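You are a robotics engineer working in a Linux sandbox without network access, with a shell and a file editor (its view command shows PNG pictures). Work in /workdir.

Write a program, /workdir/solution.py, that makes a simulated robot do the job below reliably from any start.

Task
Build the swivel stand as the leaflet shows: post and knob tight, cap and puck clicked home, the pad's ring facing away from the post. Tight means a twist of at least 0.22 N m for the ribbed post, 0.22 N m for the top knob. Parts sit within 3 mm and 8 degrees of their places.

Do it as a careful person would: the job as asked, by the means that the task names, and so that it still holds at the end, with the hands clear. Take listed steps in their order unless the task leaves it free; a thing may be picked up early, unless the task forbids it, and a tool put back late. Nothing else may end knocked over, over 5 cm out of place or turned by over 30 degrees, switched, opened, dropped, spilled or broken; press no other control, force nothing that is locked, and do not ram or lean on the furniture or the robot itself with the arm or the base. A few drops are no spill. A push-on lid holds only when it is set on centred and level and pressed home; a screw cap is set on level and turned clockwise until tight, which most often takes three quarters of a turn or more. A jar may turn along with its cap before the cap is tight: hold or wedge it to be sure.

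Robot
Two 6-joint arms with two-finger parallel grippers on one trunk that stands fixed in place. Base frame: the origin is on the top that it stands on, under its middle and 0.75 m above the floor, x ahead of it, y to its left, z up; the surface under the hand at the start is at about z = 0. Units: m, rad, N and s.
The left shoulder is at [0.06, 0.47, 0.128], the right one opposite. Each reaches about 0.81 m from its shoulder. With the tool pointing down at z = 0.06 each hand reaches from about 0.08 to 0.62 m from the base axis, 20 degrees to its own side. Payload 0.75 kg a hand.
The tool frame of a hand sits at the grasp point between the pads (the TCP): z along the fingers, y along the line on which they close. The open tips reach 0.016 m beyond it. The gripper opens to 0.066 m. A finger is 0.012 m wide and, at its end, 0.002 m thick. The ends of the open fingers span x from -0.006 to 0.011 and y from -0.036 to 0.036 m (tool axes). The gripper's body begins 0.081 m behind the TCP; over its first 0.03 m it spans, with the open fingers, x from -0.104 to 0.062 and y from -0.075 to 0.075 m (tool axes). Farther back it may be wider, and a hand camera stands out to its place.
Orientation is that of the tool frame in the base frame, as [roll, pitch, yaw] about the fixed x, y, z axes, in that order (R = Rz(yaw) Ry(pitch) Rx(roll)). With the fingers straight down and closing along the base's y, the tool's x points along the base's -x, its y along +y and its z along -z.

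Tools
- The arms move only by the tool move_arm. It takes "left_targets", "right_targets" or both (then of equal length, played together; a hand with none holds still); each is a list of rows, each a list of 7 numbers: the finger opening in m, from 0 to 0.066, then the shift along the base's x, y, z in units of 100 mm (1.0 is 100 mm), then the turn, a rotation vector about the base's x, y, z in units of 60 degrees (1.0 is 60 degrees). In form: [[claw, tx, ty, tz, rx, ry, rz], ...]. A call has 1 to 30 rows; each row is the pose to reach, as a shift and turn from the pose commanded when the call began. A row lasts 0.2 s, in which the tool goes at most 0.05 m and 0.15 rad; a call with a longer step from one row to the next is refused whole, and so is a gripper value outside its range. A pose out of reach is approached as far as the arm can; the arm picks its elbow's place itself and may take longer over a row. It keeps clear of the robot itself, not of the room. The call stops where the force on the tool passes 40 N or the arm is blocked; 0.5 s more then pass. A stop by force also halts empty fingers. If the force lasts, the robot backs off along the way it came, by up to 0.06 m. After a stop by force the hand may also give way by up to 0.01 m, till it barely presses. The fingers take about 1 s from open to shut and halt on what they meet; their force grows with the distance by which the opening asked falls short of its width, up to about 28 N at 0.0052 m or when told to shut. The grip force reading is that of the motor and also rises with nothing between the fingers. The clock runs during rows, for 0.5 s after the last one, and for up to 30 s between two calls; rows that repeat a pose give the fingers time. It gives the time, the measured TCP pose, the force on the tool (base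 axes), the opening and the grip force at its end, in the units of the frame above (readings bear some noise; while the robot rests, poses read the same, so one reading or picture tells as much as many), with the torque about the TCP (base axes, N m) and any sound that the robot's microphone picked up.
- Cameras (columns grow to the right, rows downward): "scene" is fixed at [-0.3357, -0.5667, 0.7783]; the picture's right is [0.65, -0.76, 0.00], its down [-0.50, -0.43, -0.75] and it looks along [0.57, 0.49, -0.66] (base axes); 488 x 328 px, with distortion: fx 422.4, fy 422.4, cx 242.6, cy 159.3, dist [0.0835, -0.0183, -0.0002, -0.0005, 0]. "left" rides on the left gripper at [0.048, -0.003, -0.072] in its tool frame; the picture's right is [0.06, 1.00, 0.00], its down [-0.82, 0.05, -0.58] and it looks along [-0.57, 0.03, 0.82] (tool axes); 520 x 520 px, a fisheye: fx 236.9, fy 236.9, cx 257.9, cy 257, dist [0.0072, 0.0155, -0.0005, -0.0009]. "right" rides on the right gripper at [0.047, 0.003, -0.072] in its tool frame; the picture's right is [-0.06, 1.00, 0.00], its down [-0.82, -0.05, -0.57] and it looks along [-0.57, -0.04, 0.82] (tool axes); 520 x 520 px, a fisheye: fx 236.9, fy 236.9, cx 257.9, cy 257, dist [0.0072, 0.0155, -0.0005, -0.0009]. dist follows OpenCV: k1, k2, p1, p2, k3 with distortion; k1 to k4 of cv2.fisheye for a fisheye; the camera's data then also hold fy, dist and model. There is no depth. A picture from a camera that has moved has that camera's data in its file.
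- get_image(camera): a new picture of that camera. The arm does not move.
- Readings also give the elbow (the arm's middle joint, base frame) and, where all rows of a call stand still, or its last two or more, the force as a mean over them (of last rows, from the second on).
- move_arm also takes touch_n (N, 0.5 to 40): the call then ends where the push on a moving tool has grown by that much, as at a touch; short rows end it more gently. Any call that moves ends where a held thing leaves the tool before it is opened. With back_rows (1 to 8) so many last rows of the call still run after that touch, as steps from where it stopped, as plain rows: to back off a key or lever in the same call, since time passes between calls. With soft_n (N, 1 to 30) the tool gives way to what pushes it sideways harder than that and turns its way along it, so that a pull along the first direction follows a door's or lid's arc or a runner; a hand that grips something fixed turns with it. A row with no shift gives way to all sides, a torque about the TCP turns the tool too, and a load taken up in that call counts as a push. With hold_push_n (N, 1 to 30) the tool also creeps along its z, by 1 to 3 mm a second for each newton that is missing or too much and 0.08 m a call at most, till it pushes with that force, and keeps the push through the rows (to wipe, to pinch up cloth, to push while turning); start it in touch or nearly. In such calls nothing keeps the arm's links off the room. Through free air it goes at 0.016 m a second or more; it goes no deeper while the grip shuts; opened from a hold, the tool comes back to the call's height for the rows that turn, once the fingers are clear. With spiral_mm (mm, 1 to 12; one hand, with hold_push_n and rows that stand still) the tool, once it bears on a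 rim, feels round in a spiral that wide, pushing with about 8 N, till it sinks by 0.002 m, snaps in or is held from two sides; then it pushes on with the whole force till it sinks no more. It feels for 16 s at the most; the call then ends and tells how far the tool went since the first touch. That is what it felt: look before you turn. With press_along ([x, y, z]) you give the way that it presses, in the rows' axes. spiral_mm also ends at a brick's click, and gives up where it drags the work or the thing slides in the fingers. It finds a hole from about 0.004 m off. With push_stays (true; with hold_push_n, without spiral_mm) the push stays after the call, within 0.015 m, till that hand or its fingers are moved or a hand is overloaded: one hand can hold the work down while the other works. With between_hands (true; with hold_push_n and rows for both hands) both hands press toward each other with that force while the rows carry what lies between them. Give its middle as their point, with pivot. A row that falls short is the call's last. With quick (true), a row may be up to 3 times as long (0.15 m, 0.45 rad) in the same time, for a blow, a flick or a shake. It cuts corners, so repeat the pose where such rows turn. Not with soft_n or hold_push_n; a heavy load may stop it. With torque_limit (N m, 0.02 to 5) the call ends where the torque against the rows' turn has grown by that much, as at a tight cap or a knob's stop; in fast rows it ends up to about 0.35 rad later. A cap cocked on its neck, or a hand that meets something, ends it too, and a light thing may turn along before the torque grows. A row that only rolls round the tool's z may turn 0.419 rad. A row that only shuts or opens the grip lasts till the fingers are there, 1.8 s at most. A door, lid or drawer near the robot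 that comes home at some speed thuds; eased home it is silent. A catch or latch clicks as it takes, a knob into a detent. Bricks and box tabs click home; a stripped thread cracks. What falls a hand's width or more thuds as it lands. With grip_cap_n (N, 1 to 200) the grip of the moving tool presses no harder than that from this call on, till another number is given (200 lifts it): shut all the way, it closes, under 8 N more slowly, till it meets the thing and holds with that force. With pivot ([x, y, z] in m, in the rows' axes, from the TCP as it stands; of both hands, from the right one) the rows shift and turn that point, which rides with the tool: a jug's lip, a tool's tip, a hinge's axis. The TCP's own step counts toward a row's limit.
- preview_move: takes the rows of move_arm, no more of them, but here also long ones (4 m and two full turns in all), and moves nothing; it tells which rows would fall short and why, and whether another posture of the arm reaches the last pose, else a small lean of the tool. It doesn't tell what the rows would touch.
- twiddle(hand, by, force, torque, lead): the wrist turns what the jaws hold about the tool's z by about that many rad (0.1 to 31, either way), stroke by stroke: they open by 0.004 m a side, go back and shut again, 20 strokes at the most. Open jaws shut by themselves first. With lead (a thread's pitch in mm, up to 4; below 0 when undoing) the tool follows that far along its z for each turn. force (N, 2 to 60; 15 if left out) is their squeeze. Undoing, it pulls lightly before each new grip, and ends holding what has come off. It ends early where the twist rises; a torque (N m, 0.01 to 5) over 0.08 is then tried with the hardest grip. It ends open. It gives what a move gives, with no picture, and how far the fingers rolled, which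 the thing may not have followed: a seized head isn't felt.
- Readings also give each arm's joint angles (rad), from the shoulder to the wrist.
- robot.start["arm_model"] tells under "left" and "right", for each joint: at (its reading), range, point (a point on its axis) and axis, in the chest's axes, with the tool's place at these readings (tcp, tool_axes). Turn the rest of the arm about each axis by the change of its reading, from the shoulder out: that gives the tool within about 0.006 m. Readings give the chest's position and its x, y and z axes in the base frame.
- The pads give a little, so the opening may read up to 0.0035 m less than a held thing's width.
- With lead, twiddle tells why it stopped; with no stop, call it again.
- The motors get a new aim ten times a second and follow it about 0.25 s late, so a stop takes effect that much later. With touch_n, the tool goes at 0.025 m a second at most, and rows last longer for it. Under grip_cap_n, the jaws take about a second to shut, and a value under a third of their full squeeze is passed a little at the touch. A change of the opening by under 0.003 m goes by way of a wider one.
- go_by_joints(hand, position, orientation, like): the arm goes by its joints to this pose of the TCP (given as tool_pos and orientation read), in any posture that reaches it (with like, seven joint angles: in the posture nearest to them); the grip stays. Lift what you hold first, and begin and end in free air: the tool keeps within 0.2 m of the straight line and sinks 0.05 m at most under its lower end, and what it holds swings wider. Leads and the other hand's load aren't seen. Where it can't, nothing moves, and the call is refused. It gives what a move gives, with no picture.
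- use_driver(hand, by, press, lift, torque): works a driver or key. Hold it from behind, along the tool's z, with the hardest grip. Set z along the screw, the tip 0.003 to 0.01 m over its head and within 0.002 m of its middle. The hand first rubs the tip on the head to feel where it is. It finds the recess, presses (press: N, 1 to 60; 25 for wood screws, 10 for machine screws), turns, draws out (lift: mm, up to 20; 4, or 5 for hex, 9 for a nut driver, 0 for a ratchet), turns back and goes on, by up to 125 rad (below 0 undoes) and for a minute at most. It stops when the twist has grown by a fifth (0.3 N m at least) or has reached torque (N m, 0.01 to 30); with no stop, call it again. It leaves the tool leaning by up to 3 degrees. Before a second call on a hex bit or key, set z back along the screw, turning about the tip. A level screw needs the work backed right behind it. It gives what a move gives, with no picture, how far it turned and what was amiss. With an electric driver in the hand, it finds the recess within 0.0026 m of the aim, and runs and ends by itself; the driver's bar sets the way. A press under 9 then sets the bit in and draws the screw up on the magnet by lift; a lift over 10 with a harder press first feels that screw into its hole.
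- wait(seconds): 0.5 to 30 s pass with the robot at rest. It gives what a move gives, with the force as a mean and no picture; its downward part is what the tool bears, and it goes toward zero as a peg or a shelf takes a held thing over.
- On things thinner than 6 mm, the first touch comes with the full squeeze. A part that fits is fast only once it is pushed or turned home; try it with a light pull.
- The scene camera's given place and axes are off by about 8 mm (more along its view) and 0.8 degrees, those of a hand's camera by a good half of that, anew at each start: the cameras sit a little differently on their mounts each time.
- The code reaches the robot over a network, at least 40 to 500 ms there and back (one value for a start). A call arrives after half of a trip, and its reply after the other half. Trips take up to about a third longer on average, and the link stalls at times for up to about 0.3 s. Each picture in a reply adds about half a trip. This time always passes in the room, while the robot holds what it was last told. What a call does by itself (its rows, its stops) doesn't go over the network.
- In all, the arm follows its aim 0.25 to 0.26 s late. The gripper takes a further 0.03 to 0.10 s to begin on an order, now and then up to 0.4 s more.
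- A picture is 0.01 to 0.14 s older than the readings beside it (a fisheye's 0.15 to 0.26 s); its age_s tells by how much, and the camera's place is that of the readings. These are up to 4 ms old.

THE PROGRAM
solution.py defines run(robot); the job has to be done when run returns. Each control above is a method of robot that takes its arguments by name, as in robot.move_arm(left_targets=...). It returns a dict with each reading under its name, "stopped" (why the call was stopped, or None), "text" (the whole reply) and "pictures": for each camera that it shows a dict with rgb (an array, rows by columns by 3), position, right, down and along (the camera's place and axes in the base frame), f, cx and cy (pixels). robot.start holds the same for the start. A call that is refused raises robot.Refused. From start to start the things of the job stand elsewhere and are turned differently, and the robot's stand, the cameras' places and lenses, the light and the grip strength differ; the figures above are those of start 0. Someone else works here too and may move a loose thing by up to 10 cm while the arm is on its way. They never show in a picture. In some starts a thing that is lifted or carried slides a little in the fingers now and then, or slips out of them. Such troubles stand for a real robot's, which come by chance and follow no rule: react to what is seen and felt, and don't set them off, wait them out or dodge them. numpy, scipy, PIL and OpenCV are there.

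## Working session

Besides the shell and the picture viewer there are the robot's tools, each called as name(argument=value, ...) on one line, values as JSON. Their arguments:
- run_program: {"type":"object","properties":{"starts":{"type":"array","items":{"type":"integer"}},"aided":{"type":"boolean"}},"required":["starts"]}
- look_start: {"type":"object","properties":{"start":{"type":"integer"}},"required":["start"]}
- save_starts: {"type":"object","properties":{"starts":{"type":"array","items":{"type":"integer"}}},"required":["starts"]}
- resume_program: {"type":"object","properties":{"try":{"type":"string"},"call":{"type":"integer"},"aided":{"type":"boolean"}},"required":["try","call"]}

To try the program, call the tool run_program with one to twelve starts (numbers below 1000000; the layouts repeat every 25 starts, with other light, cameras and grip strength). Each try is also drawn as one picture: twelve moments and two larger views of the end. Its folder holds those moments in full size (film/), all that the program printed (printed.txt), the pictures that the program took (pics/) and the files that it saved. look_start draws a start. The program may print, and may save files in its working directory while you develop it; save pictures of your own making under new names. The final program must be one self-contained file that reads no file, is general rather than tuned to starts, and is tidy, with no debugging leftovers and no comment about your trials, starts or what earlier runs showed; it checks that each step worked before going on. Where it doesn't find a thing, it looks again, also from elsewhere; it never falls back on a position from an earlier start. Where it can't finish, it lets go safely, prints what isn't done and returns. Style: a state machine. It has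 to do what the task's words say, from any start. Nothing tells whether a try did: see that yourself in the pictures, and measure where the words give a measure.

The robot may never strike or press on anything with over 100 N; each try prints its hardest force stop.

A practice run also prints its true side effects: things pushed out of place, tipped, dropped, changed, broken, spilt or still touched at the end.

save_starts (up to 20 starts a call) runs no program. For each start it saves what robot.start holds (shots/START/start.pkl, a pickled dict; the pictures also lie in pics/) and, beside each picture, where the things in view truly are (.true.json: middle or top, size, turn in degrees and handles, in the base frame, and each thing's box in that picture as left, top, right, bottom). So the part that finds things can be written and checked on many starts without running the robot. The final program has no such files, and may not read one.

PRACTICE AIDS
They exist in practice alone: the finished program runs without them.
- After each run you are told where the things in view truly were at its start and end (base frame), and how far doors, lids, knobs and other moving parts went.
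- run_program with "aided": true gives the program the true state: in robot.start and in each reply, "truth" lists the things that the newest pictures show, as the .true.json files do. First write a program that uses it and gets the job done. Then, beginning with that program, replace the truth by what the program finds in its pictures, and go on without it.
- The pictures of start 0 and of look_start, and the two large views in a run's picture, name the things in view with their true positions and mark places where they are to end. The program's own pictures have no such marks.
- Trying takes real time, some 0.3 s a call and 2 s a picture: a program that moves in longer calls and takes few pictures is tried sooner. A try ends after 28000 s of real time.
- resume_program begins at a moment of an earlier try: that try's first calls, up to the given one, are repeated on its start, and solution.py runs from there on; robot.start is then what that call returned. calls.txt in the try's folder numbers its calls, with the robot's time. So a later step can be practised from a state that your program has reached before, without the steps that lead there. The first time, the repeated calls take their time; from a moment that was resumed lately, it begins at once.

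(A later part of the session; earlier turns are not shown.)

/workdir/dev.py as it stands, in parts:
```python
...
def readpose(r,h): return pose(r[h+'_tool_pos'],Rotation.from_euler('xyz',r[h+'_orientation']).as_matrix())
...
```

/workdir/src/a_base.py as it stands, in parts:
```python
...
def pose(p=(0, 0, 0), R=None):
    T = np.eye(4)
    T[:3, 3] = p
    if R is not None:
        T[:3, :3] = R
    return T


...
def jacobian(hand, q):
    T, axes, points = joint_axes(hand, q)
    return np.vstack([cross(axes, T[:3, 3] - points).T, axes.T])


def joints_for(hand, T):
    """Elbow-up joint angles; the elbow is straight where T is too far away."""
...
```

View /workdir/start0/pics/000_scene.png

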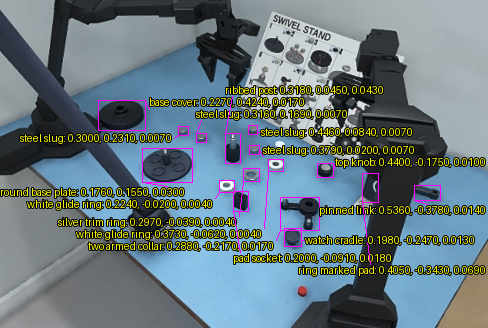

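View /workdir/start0/pics/000_right.png

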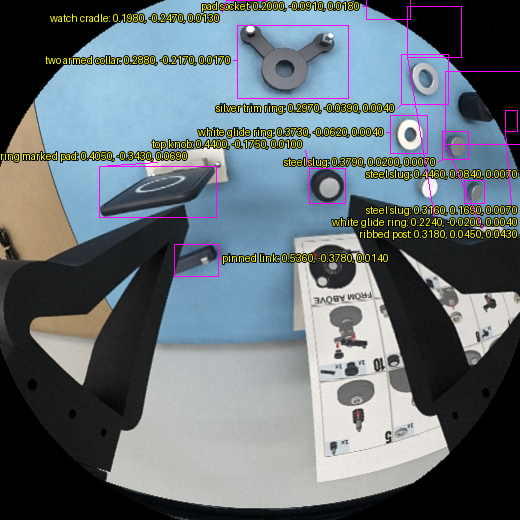

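```bash
cd /workdir && cat tmp/fing.py tmp/ba.py tmp/km.py; ls runs/004_start0 runs/004_start0/pics; cat shots/0/pics/*scene*.true.json | head -c 2500
```

```text
import sys; sys.path.insert(0,'/workdir')
from geo import *
from scipy.spatial.transform import Rotation as Rot
from scipy.optimize import least_squares
from scipy.ndimage import map_coordinates
import scipy.sparse as sp
np.set_printoptions(precision=2,suppress=True,linewidth=200)
def toolcam(p,r,h):
    Rm=Rot.from_euler('xyz',r[h+'_orientation']).as_matrix(); q=dict(p)
    q['position']=Rm.T@(p['position']-r[h+'_tool_pos'])
    for k in('right','down','along'): q[k]=Rm.T@p[k]
    return q
cams={}; obs=[]
for s in range(25):
    r=shot(s)
    for h in('left','right'):
        cams[s,h]=toolcam(r['pictures'][h],r,h); obs.append(((s,h),r[h+'_grip_width'],r['pictures'][h]['rgb'][...,2].astype(float)))
for h in('left','right'):
    m=Rot.from_matrix([camR(cams[s,h]) for s in range(25)]).mean(); pm=np.mean([cams[s,h]['position'] for s in range(25)],0)
    print(h,pm*1e3,m.as_rotvec().round(4).tolist())
for s in(3,8,13,20):
    for l in pickle.load(open(f'runs/007_start{s}/log.pkl','rb')):
        h=l['cam']
        if l['tag']=='fingers' and l['read'][h+'_grip_width']>0.01: obs.append(((s,h),l['read'][h+'_grip_width'],l['pic']['rgb'][...,2].astype(float)))
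c=cams[8,'right']
def sh(g): q=dict(c); q['position']=c['position']-[0,g/2,0]; return q
P=np.array([tri([(sh(.02),a),(sh(.066),b)]) for a,b in [((384,253),(445,246)),((276.4,208.4),(329.6,207.2)),((276.8,227.6),(328,226.4)),((314,414),(384,400)),((321.2,424.8),(397.2,410)),((326.8,464),(409.6,446))]])
print(P*1e3)
P=P-(P[1]-[0.006,0,0.016]); P0=P.copy()
SEG=[(0,1,.1,.95,16),(1,2,.15,.85,6),(2,3,.03,.95,20),(4,5,.15,.85,6)]
def pts(P,g):
    X=[];T=[];S=[]
    for s in(1,-1):
        Q=(P+[0,g/2,0])*[1,s,1]
        for a,b,t0,t1,n in SEG:
            t=np.linspace(t0,t1,n)[:,None]; X.append(Q[a]+(Q[b]-Q[a])*t); T.append(np.tile((Q[b]-Q[a])*s,(n,1)))
    return np.vstack(X),np.vstack(T)
def cam(k,d):
    q=dict(cams[k]); q['position']=q['position']+d[:3]; R=Rot.from_rotvec(d[3:]).as_matrix()
    for a in('right','down','along'): q[a]=R@q[a]
    return q
def geom(k,d,g):
    X,T=pts(P,g); q=cam(k,d); u=proj(q,X); t=proj(q,X+T*1e-3)-u; t/=np.linalg.norm(t,axis=1)[:,None]
    return u,np.c_[-t[:,1],t[:,0]]
def samp(im,u): return map_coordinates(im,[u[...,1],u[...,0]],order=1)
keys=list(cams); D={k:np.zeros(6) for k in keys}
import itertools
for k,g,im in obs[:50]:
    u,n=geom(k,D[k],g); X,T=pts(P,g)
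    G=np.array(list(itertools.product(np.arange(-.009,.0091,.001),repeat=3)))
    U=proj(cams[k],(X[None]-G[:,None]).reshape(-1,3)).reshape(len(G),-1,2); im2=cv2.GaussianBlur(np.minimum(im,120),(0,0),2)
    D[k][:3]=G[(samp(im2,U+3*n)-samp(im2,U-3*n)).sum(1).argmax()]
for L in(10,6,3,2):
    M=[]
    for k,g,im in obs:
        u,n=geom(k,D[k],g); o=np.arange(-L,L+.01,.25)
        U=u[:,None]+o[None,:,None]*n[:,None]; im2=cv2.GaussianBlur(im,(0,0),.7); gr=samp(im2,U+n[:,None]*.75)-samp(im2,U-n[:,None]*.75)
        M.append((U[np.arange(len(u)),gr.argmax(1)],n,gr.max(1)>20))
    def res(x):
        Pp=P0+x[:18].reshape(6,3)*1e-3; d=x[18:].reshape(-1,6)*1e-3; r=[]
        for (k,g,im),(u,n,w) in zip(obs,M):
            e=((proj(cam(k,d[keys.index(k)]),pts(Pp,g)[0])-u)*n).sum(1)*w/0.4; r.append(np.sign(e)*np.sqrt(np.log1p(e*e)))
        return np.r_[np.concatenate(r),x[:18]/10,(x[18:].reshape(-1,6)/[3,3,3,6,6,6]).ravel()]
    N=len(M[0][0]); S=sp.lil_matrix((N*len(obs)+318,318))
    S[:N*len(obs),:18]=1
    for i,(k,g,im) in enumerate(obs): j=keys.index(k); S[i*N:i*N+N,18+6*j:24+6*j]=1
    for j in range(318): S[N*len(obs)+j,j]=1
    x=np.r_[(P-P0).ravel(),np.array([D[k] for k in keys]).ravel()]*1e3
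    from scipy.optimize._numdiff import approx_derivative
    for it in range(6):
        J=approx_derivative(res,x,method='2-point',abs_step=1e-3,sparsity=S); r=res(x); x=x-0.7*np.linalg.solve((J.T@J).toarray(),J.T@r)
    P=P0+x[:18].reshape(6,3)*1e-3
    for j,k in enumerate(keys): D[k]=x[18+6*j:24+6*j]*1e-3
    r=res(x)[:N*len(obs)].reshape(len(obs),-1); print(L,np.median(abs(r))*.4,np.median(abs(r),1).max()*.4)
print(P*1e3); d=np.array(list(D.values()))*1e3; print(d.mean(0),d.std(0),abs(d).max(0)); print(d[:8])
C=np.linalg.inv((J.T@J).toarray()[18:24,18:24]); print(np.sqrt(np.diag(C)))
pickle.dump({k:cam(k,D[k])|{'rgb':0} for k in keys},open('tmp/mounts.pkl','wb'))
import sys; sys.path.insert(0,'/workdir')
from dev import *
import json,os
SP={'plate':dict(r=66,h=4,r2=63.5,h2=6,pr=41,po=16.7,pi=14.7,ph=8.5,br=10,bh=47,sh=59,sr=4),
'slug':dict(r=14,h=14),'cover':dict(r=66,h=20,nr=18,bore=10.7,nh=34),'trim':dict(r=19,b=11,h=8),'glide':dict(r=18,b=9,h=8),
'post':dict(r=17,h=36,r2=8.5,h2=72,r3=4,h3=85),'collar':dict(r=23,h=16,b=9.3,ax=39,ay=39,bx=42,by=-39,th=33,w=8,ah=8,er=11,pr=4.5,ph=22,sq=4.7,sh=24,tr=3.5),
'link':dict(e=10.5,ec=6,h=16,hh=5.2,w=8.5,end=99,L=90,p=4.7,ph=27),'socket':dict(x=15,y=9.5,h=36,sx=6,sy=3.5),
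'cradle':dict(r=18,z=16,h=26,b=14.5,sr=10),'knob':dict(r=17.5,h=19,tr=12,th=20),'cap':dict(r=9,h=12),'puck':dict(r=14,h=10),
'pad':dict(w=43,lo=23,hi=123,c=9,t=4,ro=22,ri=18,rz=73)}
def shape(k,P):
    globals().update({'_'+a:b for a,b in P.items()})
    if k=='plate': return [disc(_r,0,_h,DARK),disc(_r2,_h,_h2,DARK,outlines='top')]+[disc(_po,_h2,_ph,DARK,bore=_pi,at=_pr*rz(a*DEG)[:2,0],outlines='top') for a in(45,135,225,315)]+[disc(_br,_h2,_bh,DARK),disc(_sr,_bh,_sh,STEEL)]
    if k=='slug': return [disc(_r,0,_h,STEEL)]
    if k=='cover': return [disc(_r,0,_h,DARK),disc(_nr,26,_nh,DARK,bore=_bore,outlines='top')]
    if k=='trim': return [disc(_r,0,_h,STEEL,bore=_b)]
    if k=='glide': return [disc(_r,0,_h,WHITE,bore=_b)]
    if k=='post': return [disc(_r,0,_h,DARK),disc(_r2,_h,_h2,STEEL),disc(_r3,_h2,_h3,STEEL)]
    if k=='collar':
        return [disc(_r,0,_h,DARK,bore=_b)]+[s for x,y in((_ax,_ay),(_bx,_by)) for s in(box((17,_w),0,0,_ah,DARK,at=(.65*x,.65*y),yaw=np.arctan2(y,x)/DEG),disc(_er,0,_ah,DARK,at=(x,y)))]+[disc(_pr,_ah,_ph,STEEL,at=(_ax,_ay)),box((_sq,_sq),0.5,_ah,_sh,STEEL,at=(_bx,_by)),disc(_tr,_sh,_th,STEEL,at=(_bx,_by))]
    if k=='link': return [box((_e,_e),_ec,0,_h,DARK,hole=((_hh,_hh),0,0)),box(((_end-10)/2,_w),0,0,_h,DARK,at=(-(_end+10)/2,0)),box((_p,_p),0.5,_h,_ph,STEEL,at=(-_L,0))]
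    if k=='socket': return [box((_x,_y),2,0,_h,DARK,hole=((_sx,_sy),0,14))]
    if k=='cradle': return [disc(_r,_z,_h,DARK,bore=_b,floor=22),disc(_sr,0,_z,DARK)]
    if k=='knob': return [disc(_r,0,_h,DARK),disc(_tr,_h-1,_th,STEEL,outlines='top')]
    if k=='cap': return [disc(_r,0,_h,RED)]
    if k=='puck': return [disc(_r,0,_h,WHITE)]
    if k=='pad': return [box((_w,(_hi-_lo)/2),_c,-_t,_t,DARK,frame=pose((0,0,(_hi+_lo)/2e3),rx(np.pi/2))),disc(_ro,_t-.1,_t+.05,WHITE,bore=_ri,frame=pose((0,0,_rz/1e3),rx(np.pi/2)),outlines='top')]
NAMES={'round base plate':'plate','steel slug':'slug','base cover':'cover','silver trim ring':'trim','white glide ring':'glide','two armed collar':'collar','pinned link':'link','pad socket':'socket','ring marked pad':'pad','watch cradle':'cradle','ribbed post':'post','top knob':'knob'}
OFF={'collar':-0.013,'link':0.0445}
def truth_bodies(T):
    B=[]
    for t in T:
        k=NAMES[t['name']]; R=rz(t['yaw']*DEG); B.append(Body(k,shape(k,SP[k]),pose(np.r_[t['centre'][:2],t['foot_top_z'][0]]+R[:,0]*OFF.get(k,0),R)))
    return B
MT=pickle.load(open('tmp/mounts.pkl','rb'))
def coarse(ph,tool,mount,B):
    "search for the camera error by overlap of the silhouettes"
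    c=ph.colour; fg=((c[...,2]-0.6*c[...,0]<0.17)).astype(np.float32)
    fg=cv2.GaussianBlur(fg,(0,0),2); fg=(fg-cv2.GaussianBlur(fg,(0,0),14))*ph.free
    for rng,st in((45,3),(12,1)):
        cam=tool@mount
        g=np.stack(np.meshgrid(np.arange(0,520,4.),np.arange(0,450,4.)),-1).reshape(-1,2); r=ph.lens.rays(g)
        d,p,n=cast([b for b in B if b.kind!='pad' or norm(b.T[:3,3]-cam[:3,3])<.22],cam[:3,3],r@cam[:3,:3].T); hit=np.isfinite(d); r=r[hit]; n=n[hit]
        w=1/np.sqrt(np.bincount(n)[n]); s=max(1,len(r)//500); r=r[::s]; w=w[::s]
        G=np.array(list(itertools.product(np.arange(-rng,rng+1,st),np.arange(-rng,rng+1,st),np.arange(-6*st,6*st+1,3*st))))/237
        Rs=Rotation.from_rotvec(G).as_matrix(); sc=sample(fg,ph.lens.project(np.einsum('gji,nj->gni',Rs,r)))@w
        cam[:3,:3]=cam[:3,:3]@Rs[sc.argmax()]; tool=cam@inverse(mount)
    return tool
def shiftJ(d):
    A=np.eye(6); A[:3,3:]=np.array([[0,d[2],-d[1]],[-d[2],0,d[0]],[d[1],-d[0],0]]); return A
if __name__=='__main__':
  W=[]
  for run,s in(('006',5),('007',3),('007',8),('007',13),('007',20)):
    L=pickle.load(open(f'runs/{run}_start{s}/log.pkl','rb')); B=truth_bodies(json.load(open(f'shots/{s}/pics/000_scene.true.json'))['things']); V=[]
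    for i,l in enumerate(L):
        h=l['cam']
        if l['tag']=='leaflet' or l['read'][h+'_grip_width']<0.06: continue
        mount=campose(MT[s,h]); ph=Photo(l['pic'],mount,0.066); read=readpose(l['read'],h); tool=coarse(ph,read,mount,B)
        for reach in(12,8,5,3):
            E=find_edges(ph,tool@mount,B,B,reach)
            for it in range(4):
                H=np.diag(1/np.array([.01]*3+[.06]*3)**2); g=H@twist_between(read,tool)
                for b,e in E.items():
                    A=-shiftJ(b.T[:3,3]-tool[:3,3]); Hh,gg=e.normal_equations(tool@mount,b.T,reach/2); H=H+A.T@Hh@A; g=g+A.T@gg
                tool=nudged(tool,-np.linalg.solve(H,g))
        ag=sum(e.agreement(tool@mount,b.T)*e.expected for b,e in E.items())/sum(e.expected for e in E.values())
        q=np.delete(l['read'][h+'_joint angles'],2)
        if s==8: print(s,i,h[0],l['tag'][:6],q,twist_between(read,tool)*[1e3,1e3,1e3,57.3,57.3,57.3],round(ag,2))
        V.append(dict(i=i,h=h,tag=l['tag'],pic=l['pic'],mount=mount,read=read,tool=tool,q=q,ag=ag,cmd=l['cmd']))
    W.append((s,[(b.kind,b.T) for b in B],V))
  pickle.dump(W,open('tmp/W.pkl','wb'))
import sys; sys.path.insert(0,'/workdir'); sys.path.insert(0,'/workdir/tmp')
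from ba import *
W,_=pickle.load(open('tmp/W2.pkl','rb'))
def basis(h,T,mode):
    q=joints_for(h,T); J=jacobian(h,q); R=T[:3,:3]; C=[J*0.03]
    if 't' in mode: C.append(np.kron(np.eye(2),R)*([.004]*3+[.03]*3))
    if 'b' in mode: C.append(shiftJ(T[:3,3]-SHOULDER[h])*([.004]*3+[.02]*3))
    if 'g' in mode:
        _,ax,pt=joint_axes(h,q); ms=[(pt[2],.8,1),(pt[3],.7,2),(T[:3,3]-R[:,2]*.12,.6,5)]
        tau=sum(np.where(np.arange(6)<=k,-cross(ax,p-pt)[:,2]*m*9.8,0) for p,m,k in ms)
        C.append((J*tau*[0,.003,.003,.03,.03,0])[:,1:5])
    if 's' in mode: C+= [J*np.sin(q)*.01,J*np.cos(q)*.01]
    if 'l' in mode: C+= [J*(q-[.9,.1,1.5,0,1.5,0])*.02]
    if '2' in mode: C+= [J*np.sin(2*q)*.01,J*np.cos(2*q)*.01]
    return np.hstack(C)
for s,B,V in W:
  for h in HANDS:
    vs=[v for v in V if v['h']==h and v.get('ag2',0)>.75]
    out=[]
    for mode in('','t','tb','tbg','tbl','tbgl','tbgs','tbgs2','tbglk'):
        A=[basis(h,v['read'],mode) for v in vs]
        if 'k' in mode: A=[np.hstack([a,jacobian(h,v['q'])*np.tanh((joints_for(h,pose(*v['cmd']))-v['q'])/.005)*.005]) for a,v in zip(A,vs)]
        Y=[twist_between(v['read'],v['tool']) for v in vs]
        Wt=[np.linalg.inv(np.linalg.inv(v['H'])*4+np.diag([.0003]*3+[.002]*3)**2) for v in vs]
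        Hs=[a.T@w@a for a,w in zip(A,Wt)]; gs=[a.T@w@y for a,w,y in zip(A,Wt,Y)]; H=sum(Hs)+np.eye(len(gs[0])); g=sum(gs)
        r=np.array([y-a@np.linalg.solve(H-Hi,g-gi) for a,y,Hi,gi in zip(A,Y,Hs,gs)])
        out.append(f"{mode}:{np.median(norm(r[:,:3]))*1e3:.2f}/{np.median(norm(r[:,3:]))*57.3:.2f}")
        if mode=='tbglk': x=np.linalg.solve(H,g)
    print(s,h,len(vs),*out); print('    ',x[:6],x[6:12],x[12:18],x[18:22],x[22:28],x[28:])
runs/004_start0:
calls.txt
film
film.png
log.pkl
pics
printed.txt
solution.py

runs/004_start0/pics:
000_left.json
000_left.png
000_right.json
000_right.png
000_scene.json
000_scene.png
003_left.json
003_left.png
006_left.json
006_left.png
008_left.json
008_left.png
010_left.json
010_left.png
012_left.json
012_left.png
015_left.json
015_left.png
017_left.json
017_left.png
019_left.json
019_left.png
021_left.json
021_left.png
024_left.json
024_left.png
026_left.json
026_left.png
028_left.json
028_left.png
029_scene.json
029_scene.png
{"time_s": 0.0, "things": [{"name": "round base plate", "centre": [0.176, 0.155, 0.03], "size": [0.132, 0.132, 0.06], "yaw": -30.0, "tilt": 0, "foot_top_z": [0.0, 0.06], "box": [142, 148, 192, 182]}, {"name": "steel slug", "centre": [0.379, 0.02, 0.007], "size": [0.028, 0.028, 0.014], "yaw": -6.0, "tilt": 0, "foot_top_z": [0.0, 0.014], "box": [249, 145, 259, 154]}, {"name": "steel slug", "centre": [0.446, 0.084, 0.007], "size": [0.028, 0.028, 0.014], "yaw": 88.0, "tilt": 0, "foot_top_z": [0.0, 0.014], "box": [248, 125, 257, 134]}, {"name": "steel slug", "centre": [0.316, 0.169, 0.007], "size": [0.028, 0.028, 0.014], "yaw": -134.0, "tilt": 0, "foot_top_z": [0.0, 0.014], "box": [196, 133, 206, 142]}, {"name": "steel slug", "centre": [0.3, 0.231, 0.007], "size": [0.028, 0.028, 0.014], "yaw": 4.0, "tilt": 0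, "foot_top_z": [0.0, 0.014], "box": [178, 126, 188, 135]}, {"name": "base cover", "centre": [0.227, 0.424, 0.017], "size": [0.132, 0.132, 0.034], "yaw": 110.0, "tilt": 0, "foot_top_z": [0.0, 0.034], "box": [98, 100, 145, 130]}, {"name": "silver trim ring", "centre": [0.297, -0.039, 0.004], "size": [0.042, 0.04, 0.008], "yaw": 21.0, "tilt": 0, "foot_top_z": [0.0, 0.008], "box": [243, 168, 259, 181]}, {"name": "white glide ring", "centre": [0.224, -0.02, 0.004], "size": [0.039, 0.037, 0.008], "yaw": -34.0, "tilt": 0, "foot_top_z": [0.0, 0.008], "box": [219, 180, 234, 192]}, {"name": "white glide ring", "centre": [0.373, -0.062, 0.004], "size": [0.039, 0.037, 0.008], "yaw": 168.0, "tilt": 0, "foot_top_z": [0.0, 0.008], "box": [268, 159, 283, 171]}, {"name": "two armed collar", "centre": [0.288, -0.217, 0.017], "size": [0.079, 0.1, 0.034], "yaw": 165.0, "tilt": 0, "foot_top_z": [0.0, 0.034], "box": [280, 197, 319, 230]}, {"name": "pinned link", "centre": [0.536, -0.378, 0.014], "size": [0.11, 0.021, 0.028], "yaw": -73.0, "tilt": 0, "foot_top_z": [0.0, 0.028], "box": [414, 185, 440, 200]}, {"name": "pad socket", "centre": [0.2, -0.091, 0.018], "size": [0.032, 0.02, 0.036], "yaw": -76.0, "tilt": 0, "foot_top_z": [0.0, 0.036], "box": [233, 191, 248, 211]}, {"name": "ring marked pad", "centre": [0.405, -0.343, 0.069], "size": [0.086, 0.008, 0.123], "yaw": -90.0, "tilt": 0, "foot_top_z": [0.007, 0.13], "box": [362, 173, 378, 202]}, {"name": "watch cradle", "centre": [0.198, -0.247, 0.013], "size": [0.036, 0.036, 0.026], "yaw": 81.0, "tilt": 0, "foot_top_z": [0.0, 0.026], "box": [284, 228, 301, 246]}, {"name": "ribbed post", "centre": [0.318, 0.045, 0.043], "size": [
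```

```bash
cd /workdir && export OPENBLAS_NUM_THREADS=1 && python -c "
import cv2,numpy as np,glob
fs=sorted(glob.glob('runs/004_start0/pics/0[0-2][0-9]_left.png'))[1:]
print(fs)
ims=[cv2.resize(cv2.imread(f)[::-1,::-1],(390,390),interpolation=cv2.INTER_AREA) for f in fs]
cv2.imwrite('tmp/a.png',np.vstack([np.hstack(ims[i:i+4]) for i in (0,4,8)]))
"
```

```text
['runs/004_start0/pics/003_left.png', 'runs/004_start0/pics/006_left.png', 'runs/004_start0/pics/008_left.png', 'runs/004_start0/pics/010_left.png', 'runs/004_start0/pics/012_left.png', 'runs/004_start0/pics/015_left.png', 'runs/004_start0/pics/017_left.png', 'runs/004_start0/pics/019_left.png', 'runs/004_start0/pics/021_left.png', 'runs/004_start0/pics/024_left.png', 'runs/004_start0/pics/026_left.png', 'runs/004_start0/pics/028_left.png']
```

View /workdir/tmp/a.png

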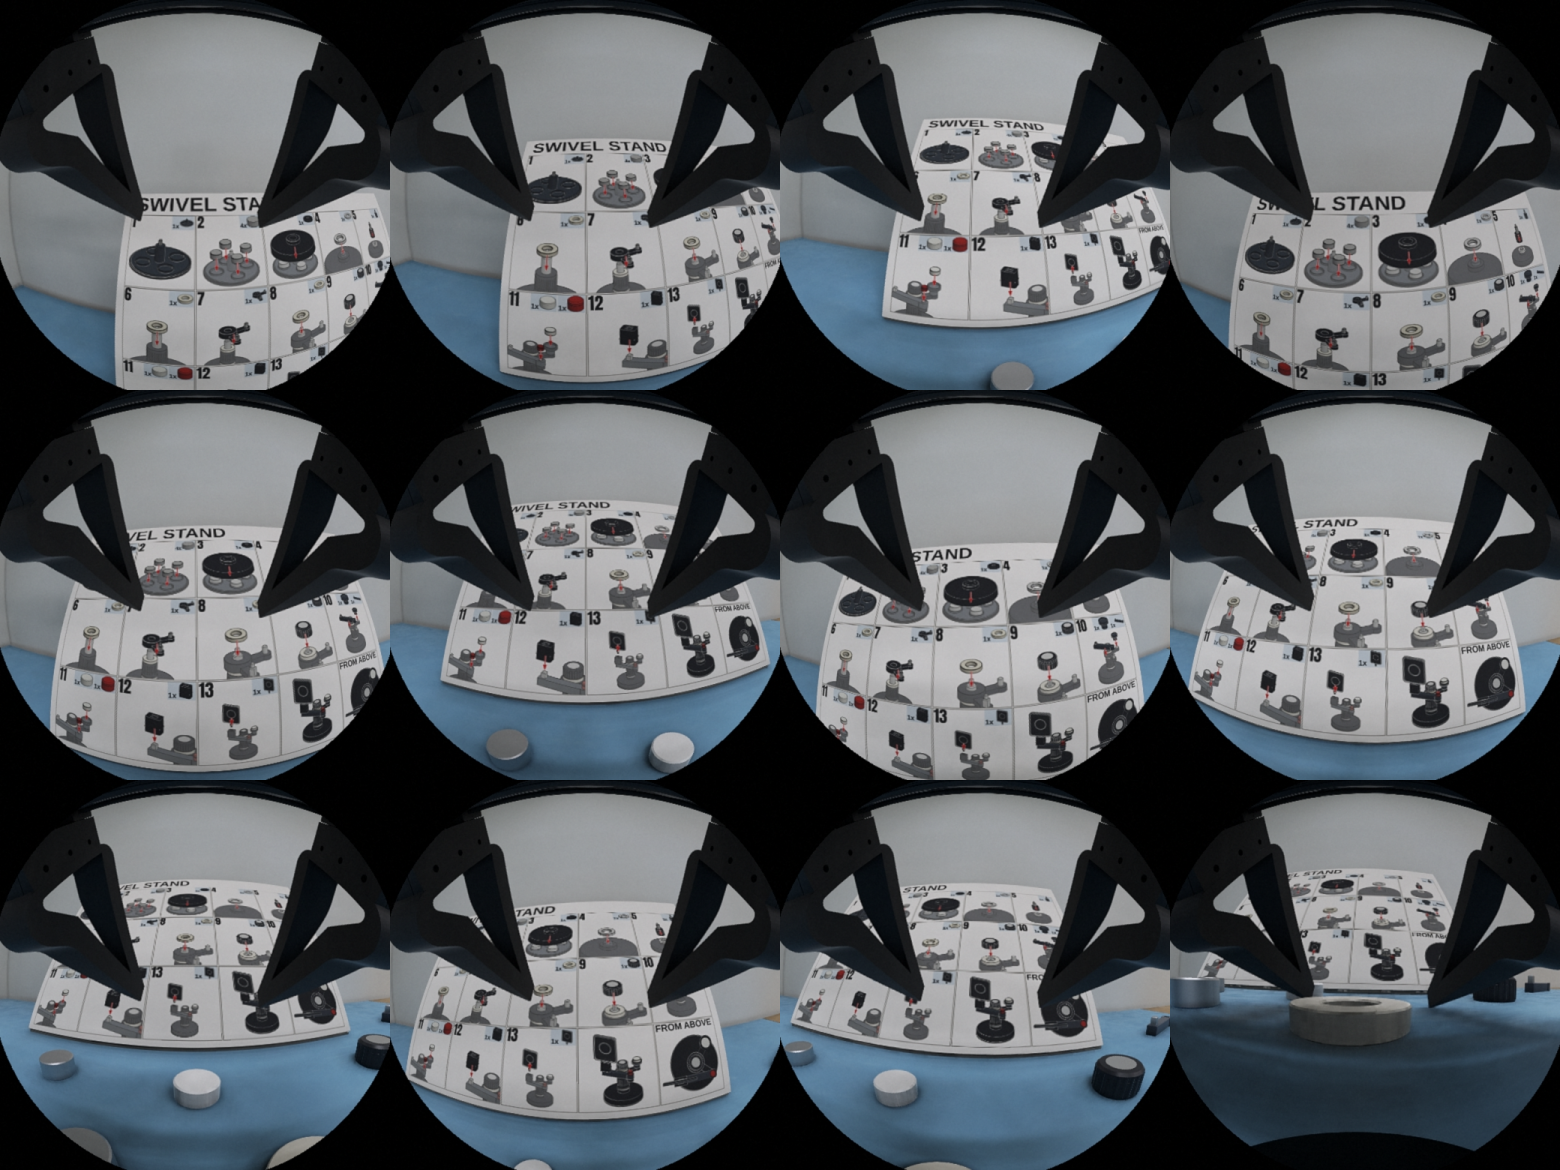

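```bash
cd /workdir && export OPENBLAS_NUM_THREADS=1 && rm -f tmp/W.pkl tmp/scene*.png && cat > tmp/k.py <<'E'
import sys; sys.path.insert(0,'/workdir')
from dev import *
for f in ('005_start0','005_start5','007_start3','007_start8','007_start13','007_start20'):
    M=pickle.load(open(f'runs/{f}/moves.pkl','rb'))
    for h in HANDS:
        D=[];Tq=[]
        for m in M:
            if m['h']!=h: continue
            if m['kw'] or m['read']['stopped']: break
            r=m['read']; q=joints_for(h,readpose(r,h)); qc=joints_for(h,pose(*m['cmd']))
            D.append(qc-q); Tq.append(jacobian(h,q).T@np.r_[r[h+'_force'],r[h+'_torque']])
        if len(D)<15: continue
        D=np.diff(np.array(D),axis=0);Tq=np.diff(np.array(Tq),axis=0)
        K=(D*Tq).sum(0)/(D*D).sum(0)
        print(f,h,len(D),'K',K,'res mrad',np.median(abs(Tq/K-D),0)*1e3*1.48/1.41,'2s',np.percentile(abs(D),85,axis=0)*1e3)
print(M[-1]['read']['text'])
E
python tmp/k.py; cat runs/005_start0/printed.txt | cut -c1-200 | head -70
```

```text
005_start0 right 61 K [ -26.24   17.55 -148.73    3.08    2.21   -8.28] res mrad [  9.31  16.65   3.5   39.86 153.15   3.81] 2s [ 4.39 10.25 10.56  2.9   5.58  9.13]
005_start5 right 61 K [ -35.25   20.27 -163.29    2.64   44.46   -9.04] res mrad [ 4.94 18.03  2.96 32.29 11.34  3.23] 2s [3.72 9.37 9.67 1.85 3.57 5.14]
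007_start3 left 58 K [  -7.83  -12.15 -117.42    4.48   45.92   -1.67] res mrad [34.89 90.91  6.71 43.59 18.07 25.33] 2s [ 8.43 25.35 23.97 19.06 21.08 22.22]
007_start3 right 57 K [-15.36  -7.62 -15.16   3.88  -5.25  -0.83] res mrad [ 12.2  122.94 115.95  35.79 166.37  83.44] 2s [12.41 31.24 24.45 23.61 28.66 20.62]
007_start8 left 61 K [  -3.88  -13.3  -115.3     7.83   21.22   -0.51] res mrad [74.42 77.45  6.12 18.97 48.69 80.16] 2s [10.58 27.57 25.19 19.46 20.79 19.79]
007_start8 right 57 K [ -4.23 -22.19 -37.84   8.19 -16.54  -3.46] res mrad [59.02 33.77 34.15 20.02 50.66 13.78] 2s [ 9.97 25.81 22.17 17.91 22.32 16.01]
007_start13 left 53 K [ -6.17 -17.33 -79.47   4.02  10.53  -0.56] res mrad [27.06 45.66 13.74 30.96 83.55 71.86] 2s [12.17 28.33 20.6  21.54 18.34 18.78]
007_start13 right 45 K [-11.14 -27.42 -50.66   8.09 -17.58  -6.54] res mrad [16.32 23.73 25.68 18.19 44.81  6.33] 2s [12.77 21.61 26.91 12.27 23.42  9.69]
007_start20 left 52 K [ -7.23 -11.49 -88.46   6.96  22.82  -1.4 ] res mrad [34.77 78.15 13.29 31.14 46.99 35.45] 2s [11.66 29.4  23.36 17.42 21.72 17.15]
007_start20 right 57 K [-12.23 -26.15 -56.69   4.38  -9.53  -0.73] res mrad [18.75 25.7  18.64 27.93 84.48 67.35] 2s [10.64 26.19 24.29 20.32 20.26 17.38]
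clock: 222.4
left_tool_pos: [0.3013, 0.4479, 0.2573]
left_orientation: [-3.122, 0.0, 3.138]
left_force: [3.0, -0.4, 2.5]
left_torque: [-0.06, -0.02, 0.03]
left_grip_width: 0.0661
left_grasp_force: 0.1
left_joint angles: [0.075, -0.38, 0.0, 1.857, 0.019, 1.665, 0.073]
left_elbow: [0.0041, 0.4738, 0.4291]
right_tool_pos: [0.2997, -0.4518, 0.2514]
right_orientation: [3.124, -0.003, -3.141]
right_force: [0.1, -0.1, -0.9]
right_torque: [0.03, 0.01, -0.02]
right_grip_width: 0.0661
right_grasp_force: 0.0
right_joint angles: [0.061, -0.387, 0.0, 1.883, 0.017, 1.649, 0.061]
right_elbow: [0.0021, -0.474, 0.4279]
left joints allow a turn about the tool's z of: [2.967, -2.967]
chest position: [-0.0, -0.0001, 0.1278]
chest axes: [[1.0, 0.0, 0.0], [0.0, 1.0, 0.0], [0.0, 0.0, 1.0]]
right hand would fall short: row 1 (row 1: the arm is stretched; short by 0.155 m and 0.0 rad; no clear posture reaches the last pose from here)
{'stopped': None, 'text': 'every row is in reach', 'every row is in reach': '', 'truth': [{'name': 'round base plate', 'centre': [0.176, 0.155, 0.03], 'size': [0.132, 0.132, 0.06], 'yaw': -30.0, 'tilt
l [0.3  0.4  0.25] err [ 1.3 -1.9  5. ] [-0.89 -0.17  0.2 ] dq [  5.4  -2.3  18.5 -14.2  -9.    0.7] F [4.3, -0.9, 2.7] T [0.02, -0.09, 0.07] t 2.3 None 1.6
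r [ 0.25 -0.05  0.15] err [-4.5 -3.9 -3.6] [-0.78 -0.12  0.21] dq [ -8.7   9.3 -26.5   7.4   5.6  -6.1] F [-3.1, -7.0, -1.1] T [-0.05, 0.03, 0.08] t 4.2 None 1.5
r [ 0.25 -0.05  0.15] err [-3.5 -2.9 -3.3] [-0.49 -0.4  -0.04] dq [ -8.7   9.4 -25.7  10.   11.2 -10.7] F [-2.4, -6.3, -2.5] T [-0.03, 0.04, 0.09] t 6.0 None 1.2
r [ 0.25 -0.05  0.15] err [-3.5 -2.6 -3.1] [-0.49 -0.4  -0.04] dq [ -8.9   8.5 -23.6  10.   10.1 -10.9] F [-2.2, -6.4, -1.8] T [0.0, 0.06, 0.1] t 7.8 None 1.9
r [ 0.25 -0.05  0.15] err [-3.4 -2.4 -3. ] [-0.38 -0.52 -0.04] dq [ -9.4   9.7 -25.   11.   13.  -11.5] F [-2.2, -5.5, -1.7] T [-0.03, 0.06, 0.06] t 9.6 None 1.2
axis 0 1
r [ 0.252 -0.05   0.15 ] err [-5.4 -1.9 -2.7] [-0.38 -0.52 -0.04] dq [-13.8  11.2 -26.4  11.   12.8 -15.9] F [-4.4, -7.0, -1.3] T [0.05, -0.01, -0.02] t 10.3 None 0.6
r [ 0.254 -0.05   0.15 ] err [-5.4 -1.6 -2.7] [-0.44 -0.51 -0.21] dq [-14.1   9.6 -24.1  11.4  11.1 -19.3] F [-3.5, -7.7, -2.4] T [0.07, 0.05, -0.12] t 11.1 None 0.6
r [ 0.256 -0.05   0.15 ] err [-4.7 -1.9 -1.8] [-0.49 -0.4  -0.09] dq [-11.8   8.9 -19.9  10.    6.1 -14.7] F [-3.4, -7.1, -1.9] T [0.09, 0.0, -0.08] t 11.9 None 1.1
r [ 0.258 -0.05   0.15 ] err [-4.5 -1.6 -0.6] [-0.49 -0.52 -0.09] dq [-12.4   8.9 -15.9  11.8   2.9 -15.5] F [-4.1, -6.6, -2.5] T [0.08, -0.01, -0.09] t 12.6 None 0.6
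r [ 0.26 -0.05  0.15] err [-5.1 -1.8 -1.2] [-0.49 -0.4  -0.09] dq [-12.6   9.7 -19.2  10.    4.6 -15.5] F [-4.2, -7.7, -3.0] T [0.05, 0.0, -0.11] t 13.4 None 0.6
r [ 0.262 -0.05   0.15 ] err [-4.1 -1.5 -1.7] [-0.49 -0.52 -0.09] dq [-11.7   7.7 -17.8  11.9   6.1 -14.7] F [-3.9, -7.0, -1.8] T [0.05, 0.0, -0.12] t 14.2 None 0.6
r [ 0.264 -0.05   0.15 ] err [-4.9 -1.7 -1.6] [-0.49 -0.52 -0.09] dq [-13.    9.7 -20.6  11.9   6.9 -16.1] F [-4.0, -7.0, -1.3] T [0.08, -0.02, -0.11] t 14.9 None 0.6
axis 0 -1
r [ 0.262 -0.05   0.15 ] err [-2.6 -1.7 -1.6] [-0.49 -0.52 -0.09] dq [ -8.6   6.1 -14.9  11.9   4.9 -11.6] F [-2.4, -5.2, -1.3] T [0.01, 0.0, -0.04] t 15.7 None 0.6
r [ 0.26 -0.05  0.15] err [ 0.  -0.6 -1.8] [-0.21 -0.63 -0.09] dq [-4.4  2.2 -9.6 11.6  8.7 -7.4] F [0.6, 1.7, 1.6] T [-0.01, 0.05, 0.0] t 16.5 None 0.6
r [ 0.258 -0.05   0.15 ] err [ 2.1 -0.5 -1.9] [-0.21 -0.63 -0.09] dq [-0.4 -1.4 -4.2 11.6  7.  -3.4] F [2.2, 1.7, 1.8] T [-0.02, 0.06, 0.07] t 17.3 None 1.1
r [ 0.256 -0.05   0.15 ] err [ 2.3 -0.4 -2.8] [-0.38 -0.52 -0.09] dq [ 0.1 -5.  -1.6 11.   4.5 -2.8] F [2.0, 4.5, 1.4] T [-0.02, 0.01, 0.11] t 18.0 None 0.6
r [ 0.254 -0.05   0.15 ] err [ 3.3 -1.1 -3.8] [-0.61 -0.4  -0.09] dq [ 2.8 -7.9 -0.5 10.9  1.7 -0.2] F [3.4, 5.7, 1.8] T [-0.04, 0.02, 0.08] t 18.8 None 0.6
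r [ 0.252 -0.05   0.15 ] err [ 3.1 -1.  -4.9] [-0.72 -0.4  -0.21] dq [ 2.  -9.8 -1.3 11.7  2.5 -3.1] F [4.2, 6.5, 1.7] T [-0.01, 0.04, 0.03] t 19.6 None 0.6
r [ 0.25 -0.05  0.15] err [ 2.7 -0.4 -6. ] [-0.78 -0.29 -0.09] dq [  1.3 -12.9  -0.2  10.2   2.8  -1.7] F [3.2, 6.8, 2.1] T [-0.1, 0.08, 0.12] t 20.3 None 0.6
axis 1 1
r [ 0.25  -0.048  0.15 ] err [ 2.6 -2.4 -6. ] [-0.78 -0.29 -0.21] dq [  2.9  -6.2 -10.6  10.2   6.4  -2.1] F [1.8, 4.2, -0.5] T [0.07, 0.02, 0.11] t 21.1 None 0.6
r [ 0.25  -0.046  0.15 ] err [ 0.7 -4.5 -5.7] [-1.01 -0.17 -0.09] dq [  1.1   0.5 -20.   10.    4.7  -1.8] F [-0.9, -4.4, -2.4] T [0.08, -0.05, 0.07] t 21.9 None 0.6
r [ 0.25  -0.044  0.15 ] err [ 0.1 -4.3 -2.5] [-0.72 -0.4  -0.21] dq [ -1.    6.7 -18.9  11.6   3.5  -6. ] F [-1.5, -6.5, -2.3] T [0.08, 0.0, 0.09] t 22.6 None 1.1
r [ 0.25  -0.042  0.15 ] err [ 0.9 -3.6 -0.5] [-0.44 -0.51 -0.21] dq [  0.1   8.  -14.3  11.4   2.9  -4.9] F [-2.1, -8.5, -2.1] T [0.08, -0.01, 0.09] t 23.4 None 0.6
r [ 0.25 -0.04  0.15] err [ 0.5 -4.4 -1.2] [-0.49 -0.51 -0.21] dq [ -0.2  10.4 -20.4  11.8   5.7  -5.2] F [-3.1, -8.4, -2.5] T [0.0, 0.04, 0.1] t 24.2 None 0.6
r [ 0.25  -0.038  0.15 ] err [ 1.1 -4.1 -0.6] [-0.44 -0.51 -0.21] dq [  0.9   9.5 -17.   11.3   4.2  -4. ] F [-2.9, -8.3, -2.6] T [0.0, 0.0, 0.09] t 24.9 None 0.6
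r [ 0.25  -0.036  0.15 ] err [ 0.9 -4.7 -1.3] [-0.49 -0.51 -0.21] dq [  0.8  10.9 -21.7  11.7   6.5  -4.1] F [-2.9, -8.0, -2.9] T [0.06, -0.03, 0.06] t 25.7 None 0.6
axis 1 -1
r [ 0.25  -0.038  0.15 ] err [ 0.8 -2.5 -1.3] [-0.49 -0.51 -0.21] dq [ -1.3   3.6 -10.1  11.7   2.2  -6.1] F [0.1, -4.1, -1.0] T [0.09, 0.04, 0.06] t 26.5 None 0.6
r [ 0.25 -0.04  0.15] err [ 1.   0.1 -1.3] [-0.32 -0.57 -0.21] dq [-3.  -3.2  0.6 11.5  1.4 -7.8] F [1.8, 3.8, 1.8] T [-0.04, 0.07, 0.02] t 27.3 None 0.6
r [ 0.25  -0.042  0.15 ] err [ 0.5  0.6 -4.4] [-0.61 -0.4  -0.09] dq [-4.1 -9.6  0.3 10.7  2.4 -6.9] F [2.5, 5.9, 1.5] T [-0.03, 0.05, -0.03] t 28.0 None 1.1
r [ 0.25  -0.044  0.15 ] err [-0.1  1.  -6.4] [-0.89 -0.29 -0.09] dq [ -5.7 -14.9   1.8  10.9   0.8  -8.6] F [3.3, 8.1, 1.6] T [-0.05, 0.04, -0.05] t 28.8 None 0.6
r [ 0.25  -0.046  0.15 ] err [-1.2  0.7 -6.3] [-0.89 -0.29 -0.09] dq [ -7.6 -12.2  -2.1  10.9   2.  -10.6] F [3.9, 8.7, 1.4] T [-0.06, 0.04, -0.03] t 29.6 None 0.6
r [ 0.25  -0.048  0.15 ] err [-1.8  1.4 -6.8] [-0.89 -0.29 -0.09] dq [ -9.4 -13.9  -1.2  10.9   2.9 -12.5] F [2.5, 9.8, 1.3] T [-0.06, 0.03, -0.06] t 30.3 None 0.6
r [ 0.25 -0.05  0.15] err [-2.8  1.4 -6.9] [-1.01 -0.29 -0.09] dq [-11.8 -13.8  -1.8  11.7   1.5 -15. ] F [3.7, 7.5, 0.6] T [-0.03, 0.09, -0.02] t 31.1 None 0.6
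axis 2 1
r [ 0.25  -0.05   0.152] err [-3.1  0.1 -9.6] [-1.18 -0.17 -0.09] dq [-11.  -12.9 -12.4  11.1   7.6 -14.1] F [1.7, 4.3, -1.5] T [0.01, -0.03, -0.08] t 31.9 None 0.6
r [ 0.25  -0.05   0.154] err [ -3.7  -1.  -11.3] [-1.58  0.   -0.21] dq [-11.2 -14.6 -15.6  11.1   4.8 -16.3] F [-0.7, 0.3, -2.7] T [0.1, 0.02, -0.06] t 32.6 None 0.6
r [ 0.25  -0.05   0.156] err [ -4.1  -1.7 -12.4] [-1.7   0.   -0.21] dq [-11.8 -13.4 -21.2  11.9   7.4 -16.8] F [-0.2, 0.1, -3.7] T [0.07, -0.01, -0.07] t 33.4 None 1.1
r [ 0.25  -0.05   0.158] err [ -3.6  -1.7 -11.8] [-1.7   0.   -0.09] dq [-10.8 -13.5 -18.9  11.9   5.3 -13.8] F [-1.9, -0.1, -3.0] T [0.07, 0.0, -0.04] t 34.2 None 0.6
r [ 0.25 -0.05  0.16] err [ -3.5  -1.5 -12.1] [-1.58  0.   -0.09] dq [-10.4 -12.9 -20.8  11.1   8.4 -13.3] F [-0.8, -1.0, -3.7] T [0.09, 0.01, -0.08] t 35.0 None 0.6
r [ 0.25  -0.05   0.162] err [ -3.8  -1.5 -12.8] [-1.7   0.   -0.21] dq [-11.4 -13.9 -21.6  11.8   8.4 -16.2] F [-0.5, 0.2, -3.9] T [0.1, 0.0, -0.04] t 35.7 None 0.6
r [ 0.25  -0.05   0.164] err [ -3.3  -1.1 -13.5] [-1.58  0.   -0.09] dq [-10.4 -14.7 -22.8  11.1  12.2 -13.1] F [-1.4, 0.1, -2.2] T [0.08, -0.04, -0.06] t 36.5 None 0.6
axis 2 -1
r [ 0.25  -0.05   0.162] err [ -3.   -0.5 -11.2] [-1.41 -0.11 -0.09] dq [-10.6 -13.8 -16.4  11.7   8.4 -13.4] F [0.9, 3.8, -1.5] T [-0.04, 0.02, -0.09] t 37.3 None 0.6
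r [ 0.25 -0.05  0.16] err [-2.7  0.  -9.1] [-1.18 -0.17 -0.09] dq [-10.1 -12.2 -11.7  11.1   6.3 -12.9] F [2.0, 5.4, 0.2] T [-0.05, 0.05, -0.03] t 38.0 None 0.6
r [ 0.25  -0.05   0.158] err [-2.1  1.3 -7.3] [-0.95 -0.29 -0.09] dq [-10.2 -13.6  -3.5  11.3   3.9 -13. ] F [3.6, 8.2, 1.4] T [-0.01, 0.06, -0.05] t 38.8 None 1.1
r [ 0.25  -0.05   0.156] err [-2.1  1.1 -6.6] [-0.84 -0.29 -0.09] dq [ -9.7 -11.4  -4.5  10.5   4.6 -12.5] F [2.6, 7.8, 0.7] T [-0.01, 0.03, -0.08] t 39.6 None 0.6
r [ 0.25  -0.05   0.154] err [-1.8  1.5 -5. ] [-0.72 -0.4  -0.09] dq [ -9.9 -10.7  -0.3  11.5   2.3 -12.8] F [1.3, 7.4, 1.0] T [-0.06, 0.05, -0.09] t 40.3 None 0.6
r [ 0.25  -0.05   0.152] err [-1.6  1.9 -3.7] [-0.49 -0.52 -0.09] dq [ -9.9  -8.5   0.8  11.8   3.5 -13. ] F [2.2, 5.8, 0.8] T [-0.03, 0.06, -0.08] t 41.1 None 0.6
r [ 0.25 -0.05  0.15] err [-1.6  1.8 -3.9] [-0.49 -0.52 -0.09] dq [ -9.8  -8.4  -0.2  11.8   4.3 -13. ] F [2.1, 5.7, 1.3] T [-0.02, 0.02, -0.06] t 41.9 None 0.6
dither
r [ 0.261  -0.0984  0.1233] err [-3.3  1.4 -4.5] [-1.42 -0.3   0.79] dq [-16.  -15.6   7.1  16.8 -11.   -6.8] F [2.7, 7.6, 0.6] T [-0.06, 0.08, 0.08] t 43.2 None 1.0
r [ 0.261  -0.0984  0.1233] err [-2.  -1.  -2.1] [-1.3  -0.55 -0.02] dq [-12.   -6.1   1.5  19.7 -11.1 -17.5] F [0.9, 1.4, -0.3] T [0.04, 0.03, -0.04] t 46.0 None 2.4
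dither
r [ 0.2751 -0.047   0.1685] err [ 2.  -4.5 -1.6] [-0.58 -0.19 -0.74] dq [  5.    5.9 -14.8   7.5   1.4  -8.2] F [-3.8, -7.5, -1.9] T [0.01, -0.04, -0.07] t 47.8 None 1.3
r [ 0.2751 -0.047   0.1685] err [ 0.  -1.  -7.4] [-1.05  0.05 -0.16] dq [ -2.1 -10.8  -7.8   7.4   1.9  -5.3] F [0.7, 0.9, -0.6] T [-0.07, 0.06, 0.06] t 52.8 None 3.4
dither
r [ 0.2535 -0.0452  0.1853] err [  3.1  -2.2 -13.3] [-2.56  0.15  0.19] dq [  1.  -30.4   2.8  16.3 -14.1   4.3] F [0.8, -0.1, -3.1] T [0.11, -0.02, 0.09] t 54.5 None 1.8
r [ 0.2535 -0.0452  0.1853] err [-0.5  0.8 -5.2] [-1.36 -0.63  0.09] dq [-10.1 -15.5   6.7  19.7  -8.4  -8.5] F [2.6, 6.7, 2.0] T [-0.03, 0.08, 0.01] t 57.3 None 1.9
dither
r [ 0.2786 -0.1173  0.1784] err [-1.5  0.8 -3.6] [-1.39 -0.25 -0.25] dq [-11.9 -13.6   6.8  16.4 -11.8 -18.1] F [3.4, 6.3, 0.8] T [0.0, 0.05, -0.13] t 58.3 None 0.8
r [ 0.2786 -0.1173  0.1784] err [-2.4 -1.7 -1.7] [-1.03 -0.26  0.1 ] dq [-9.2 -0.3 -5.3 13.3 -7.4 -8.9] F [0.0, -0.8, -1.0] T [-0.01, 0.05, -0.05] t 63.2 None 3.7
dither
r [ 0.2791 -0.0767  0.144 ] err [-0.4 -5.1 -1. ] [-0.88 -0.44 -0.76] dq [ -1.4   8.7 -16.7  14.3  -1.8 -17.1] F [-3.8, -7.4, -2.1] T [-0.09, 0.04, -0.05] t 64.2 None 0.7
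r [ 0.2791 -0.0767  0.144 ] err [-0.2 -0.7 -4. ] [-0.64 -0.47  0.04] dq [-5.1 -4.  -7.5 12.8  5.5 -6.6] F [1.8, 4.6, 0.4] T [-0.04, 0.03, 0.01] t 67.0 None 2.4
```

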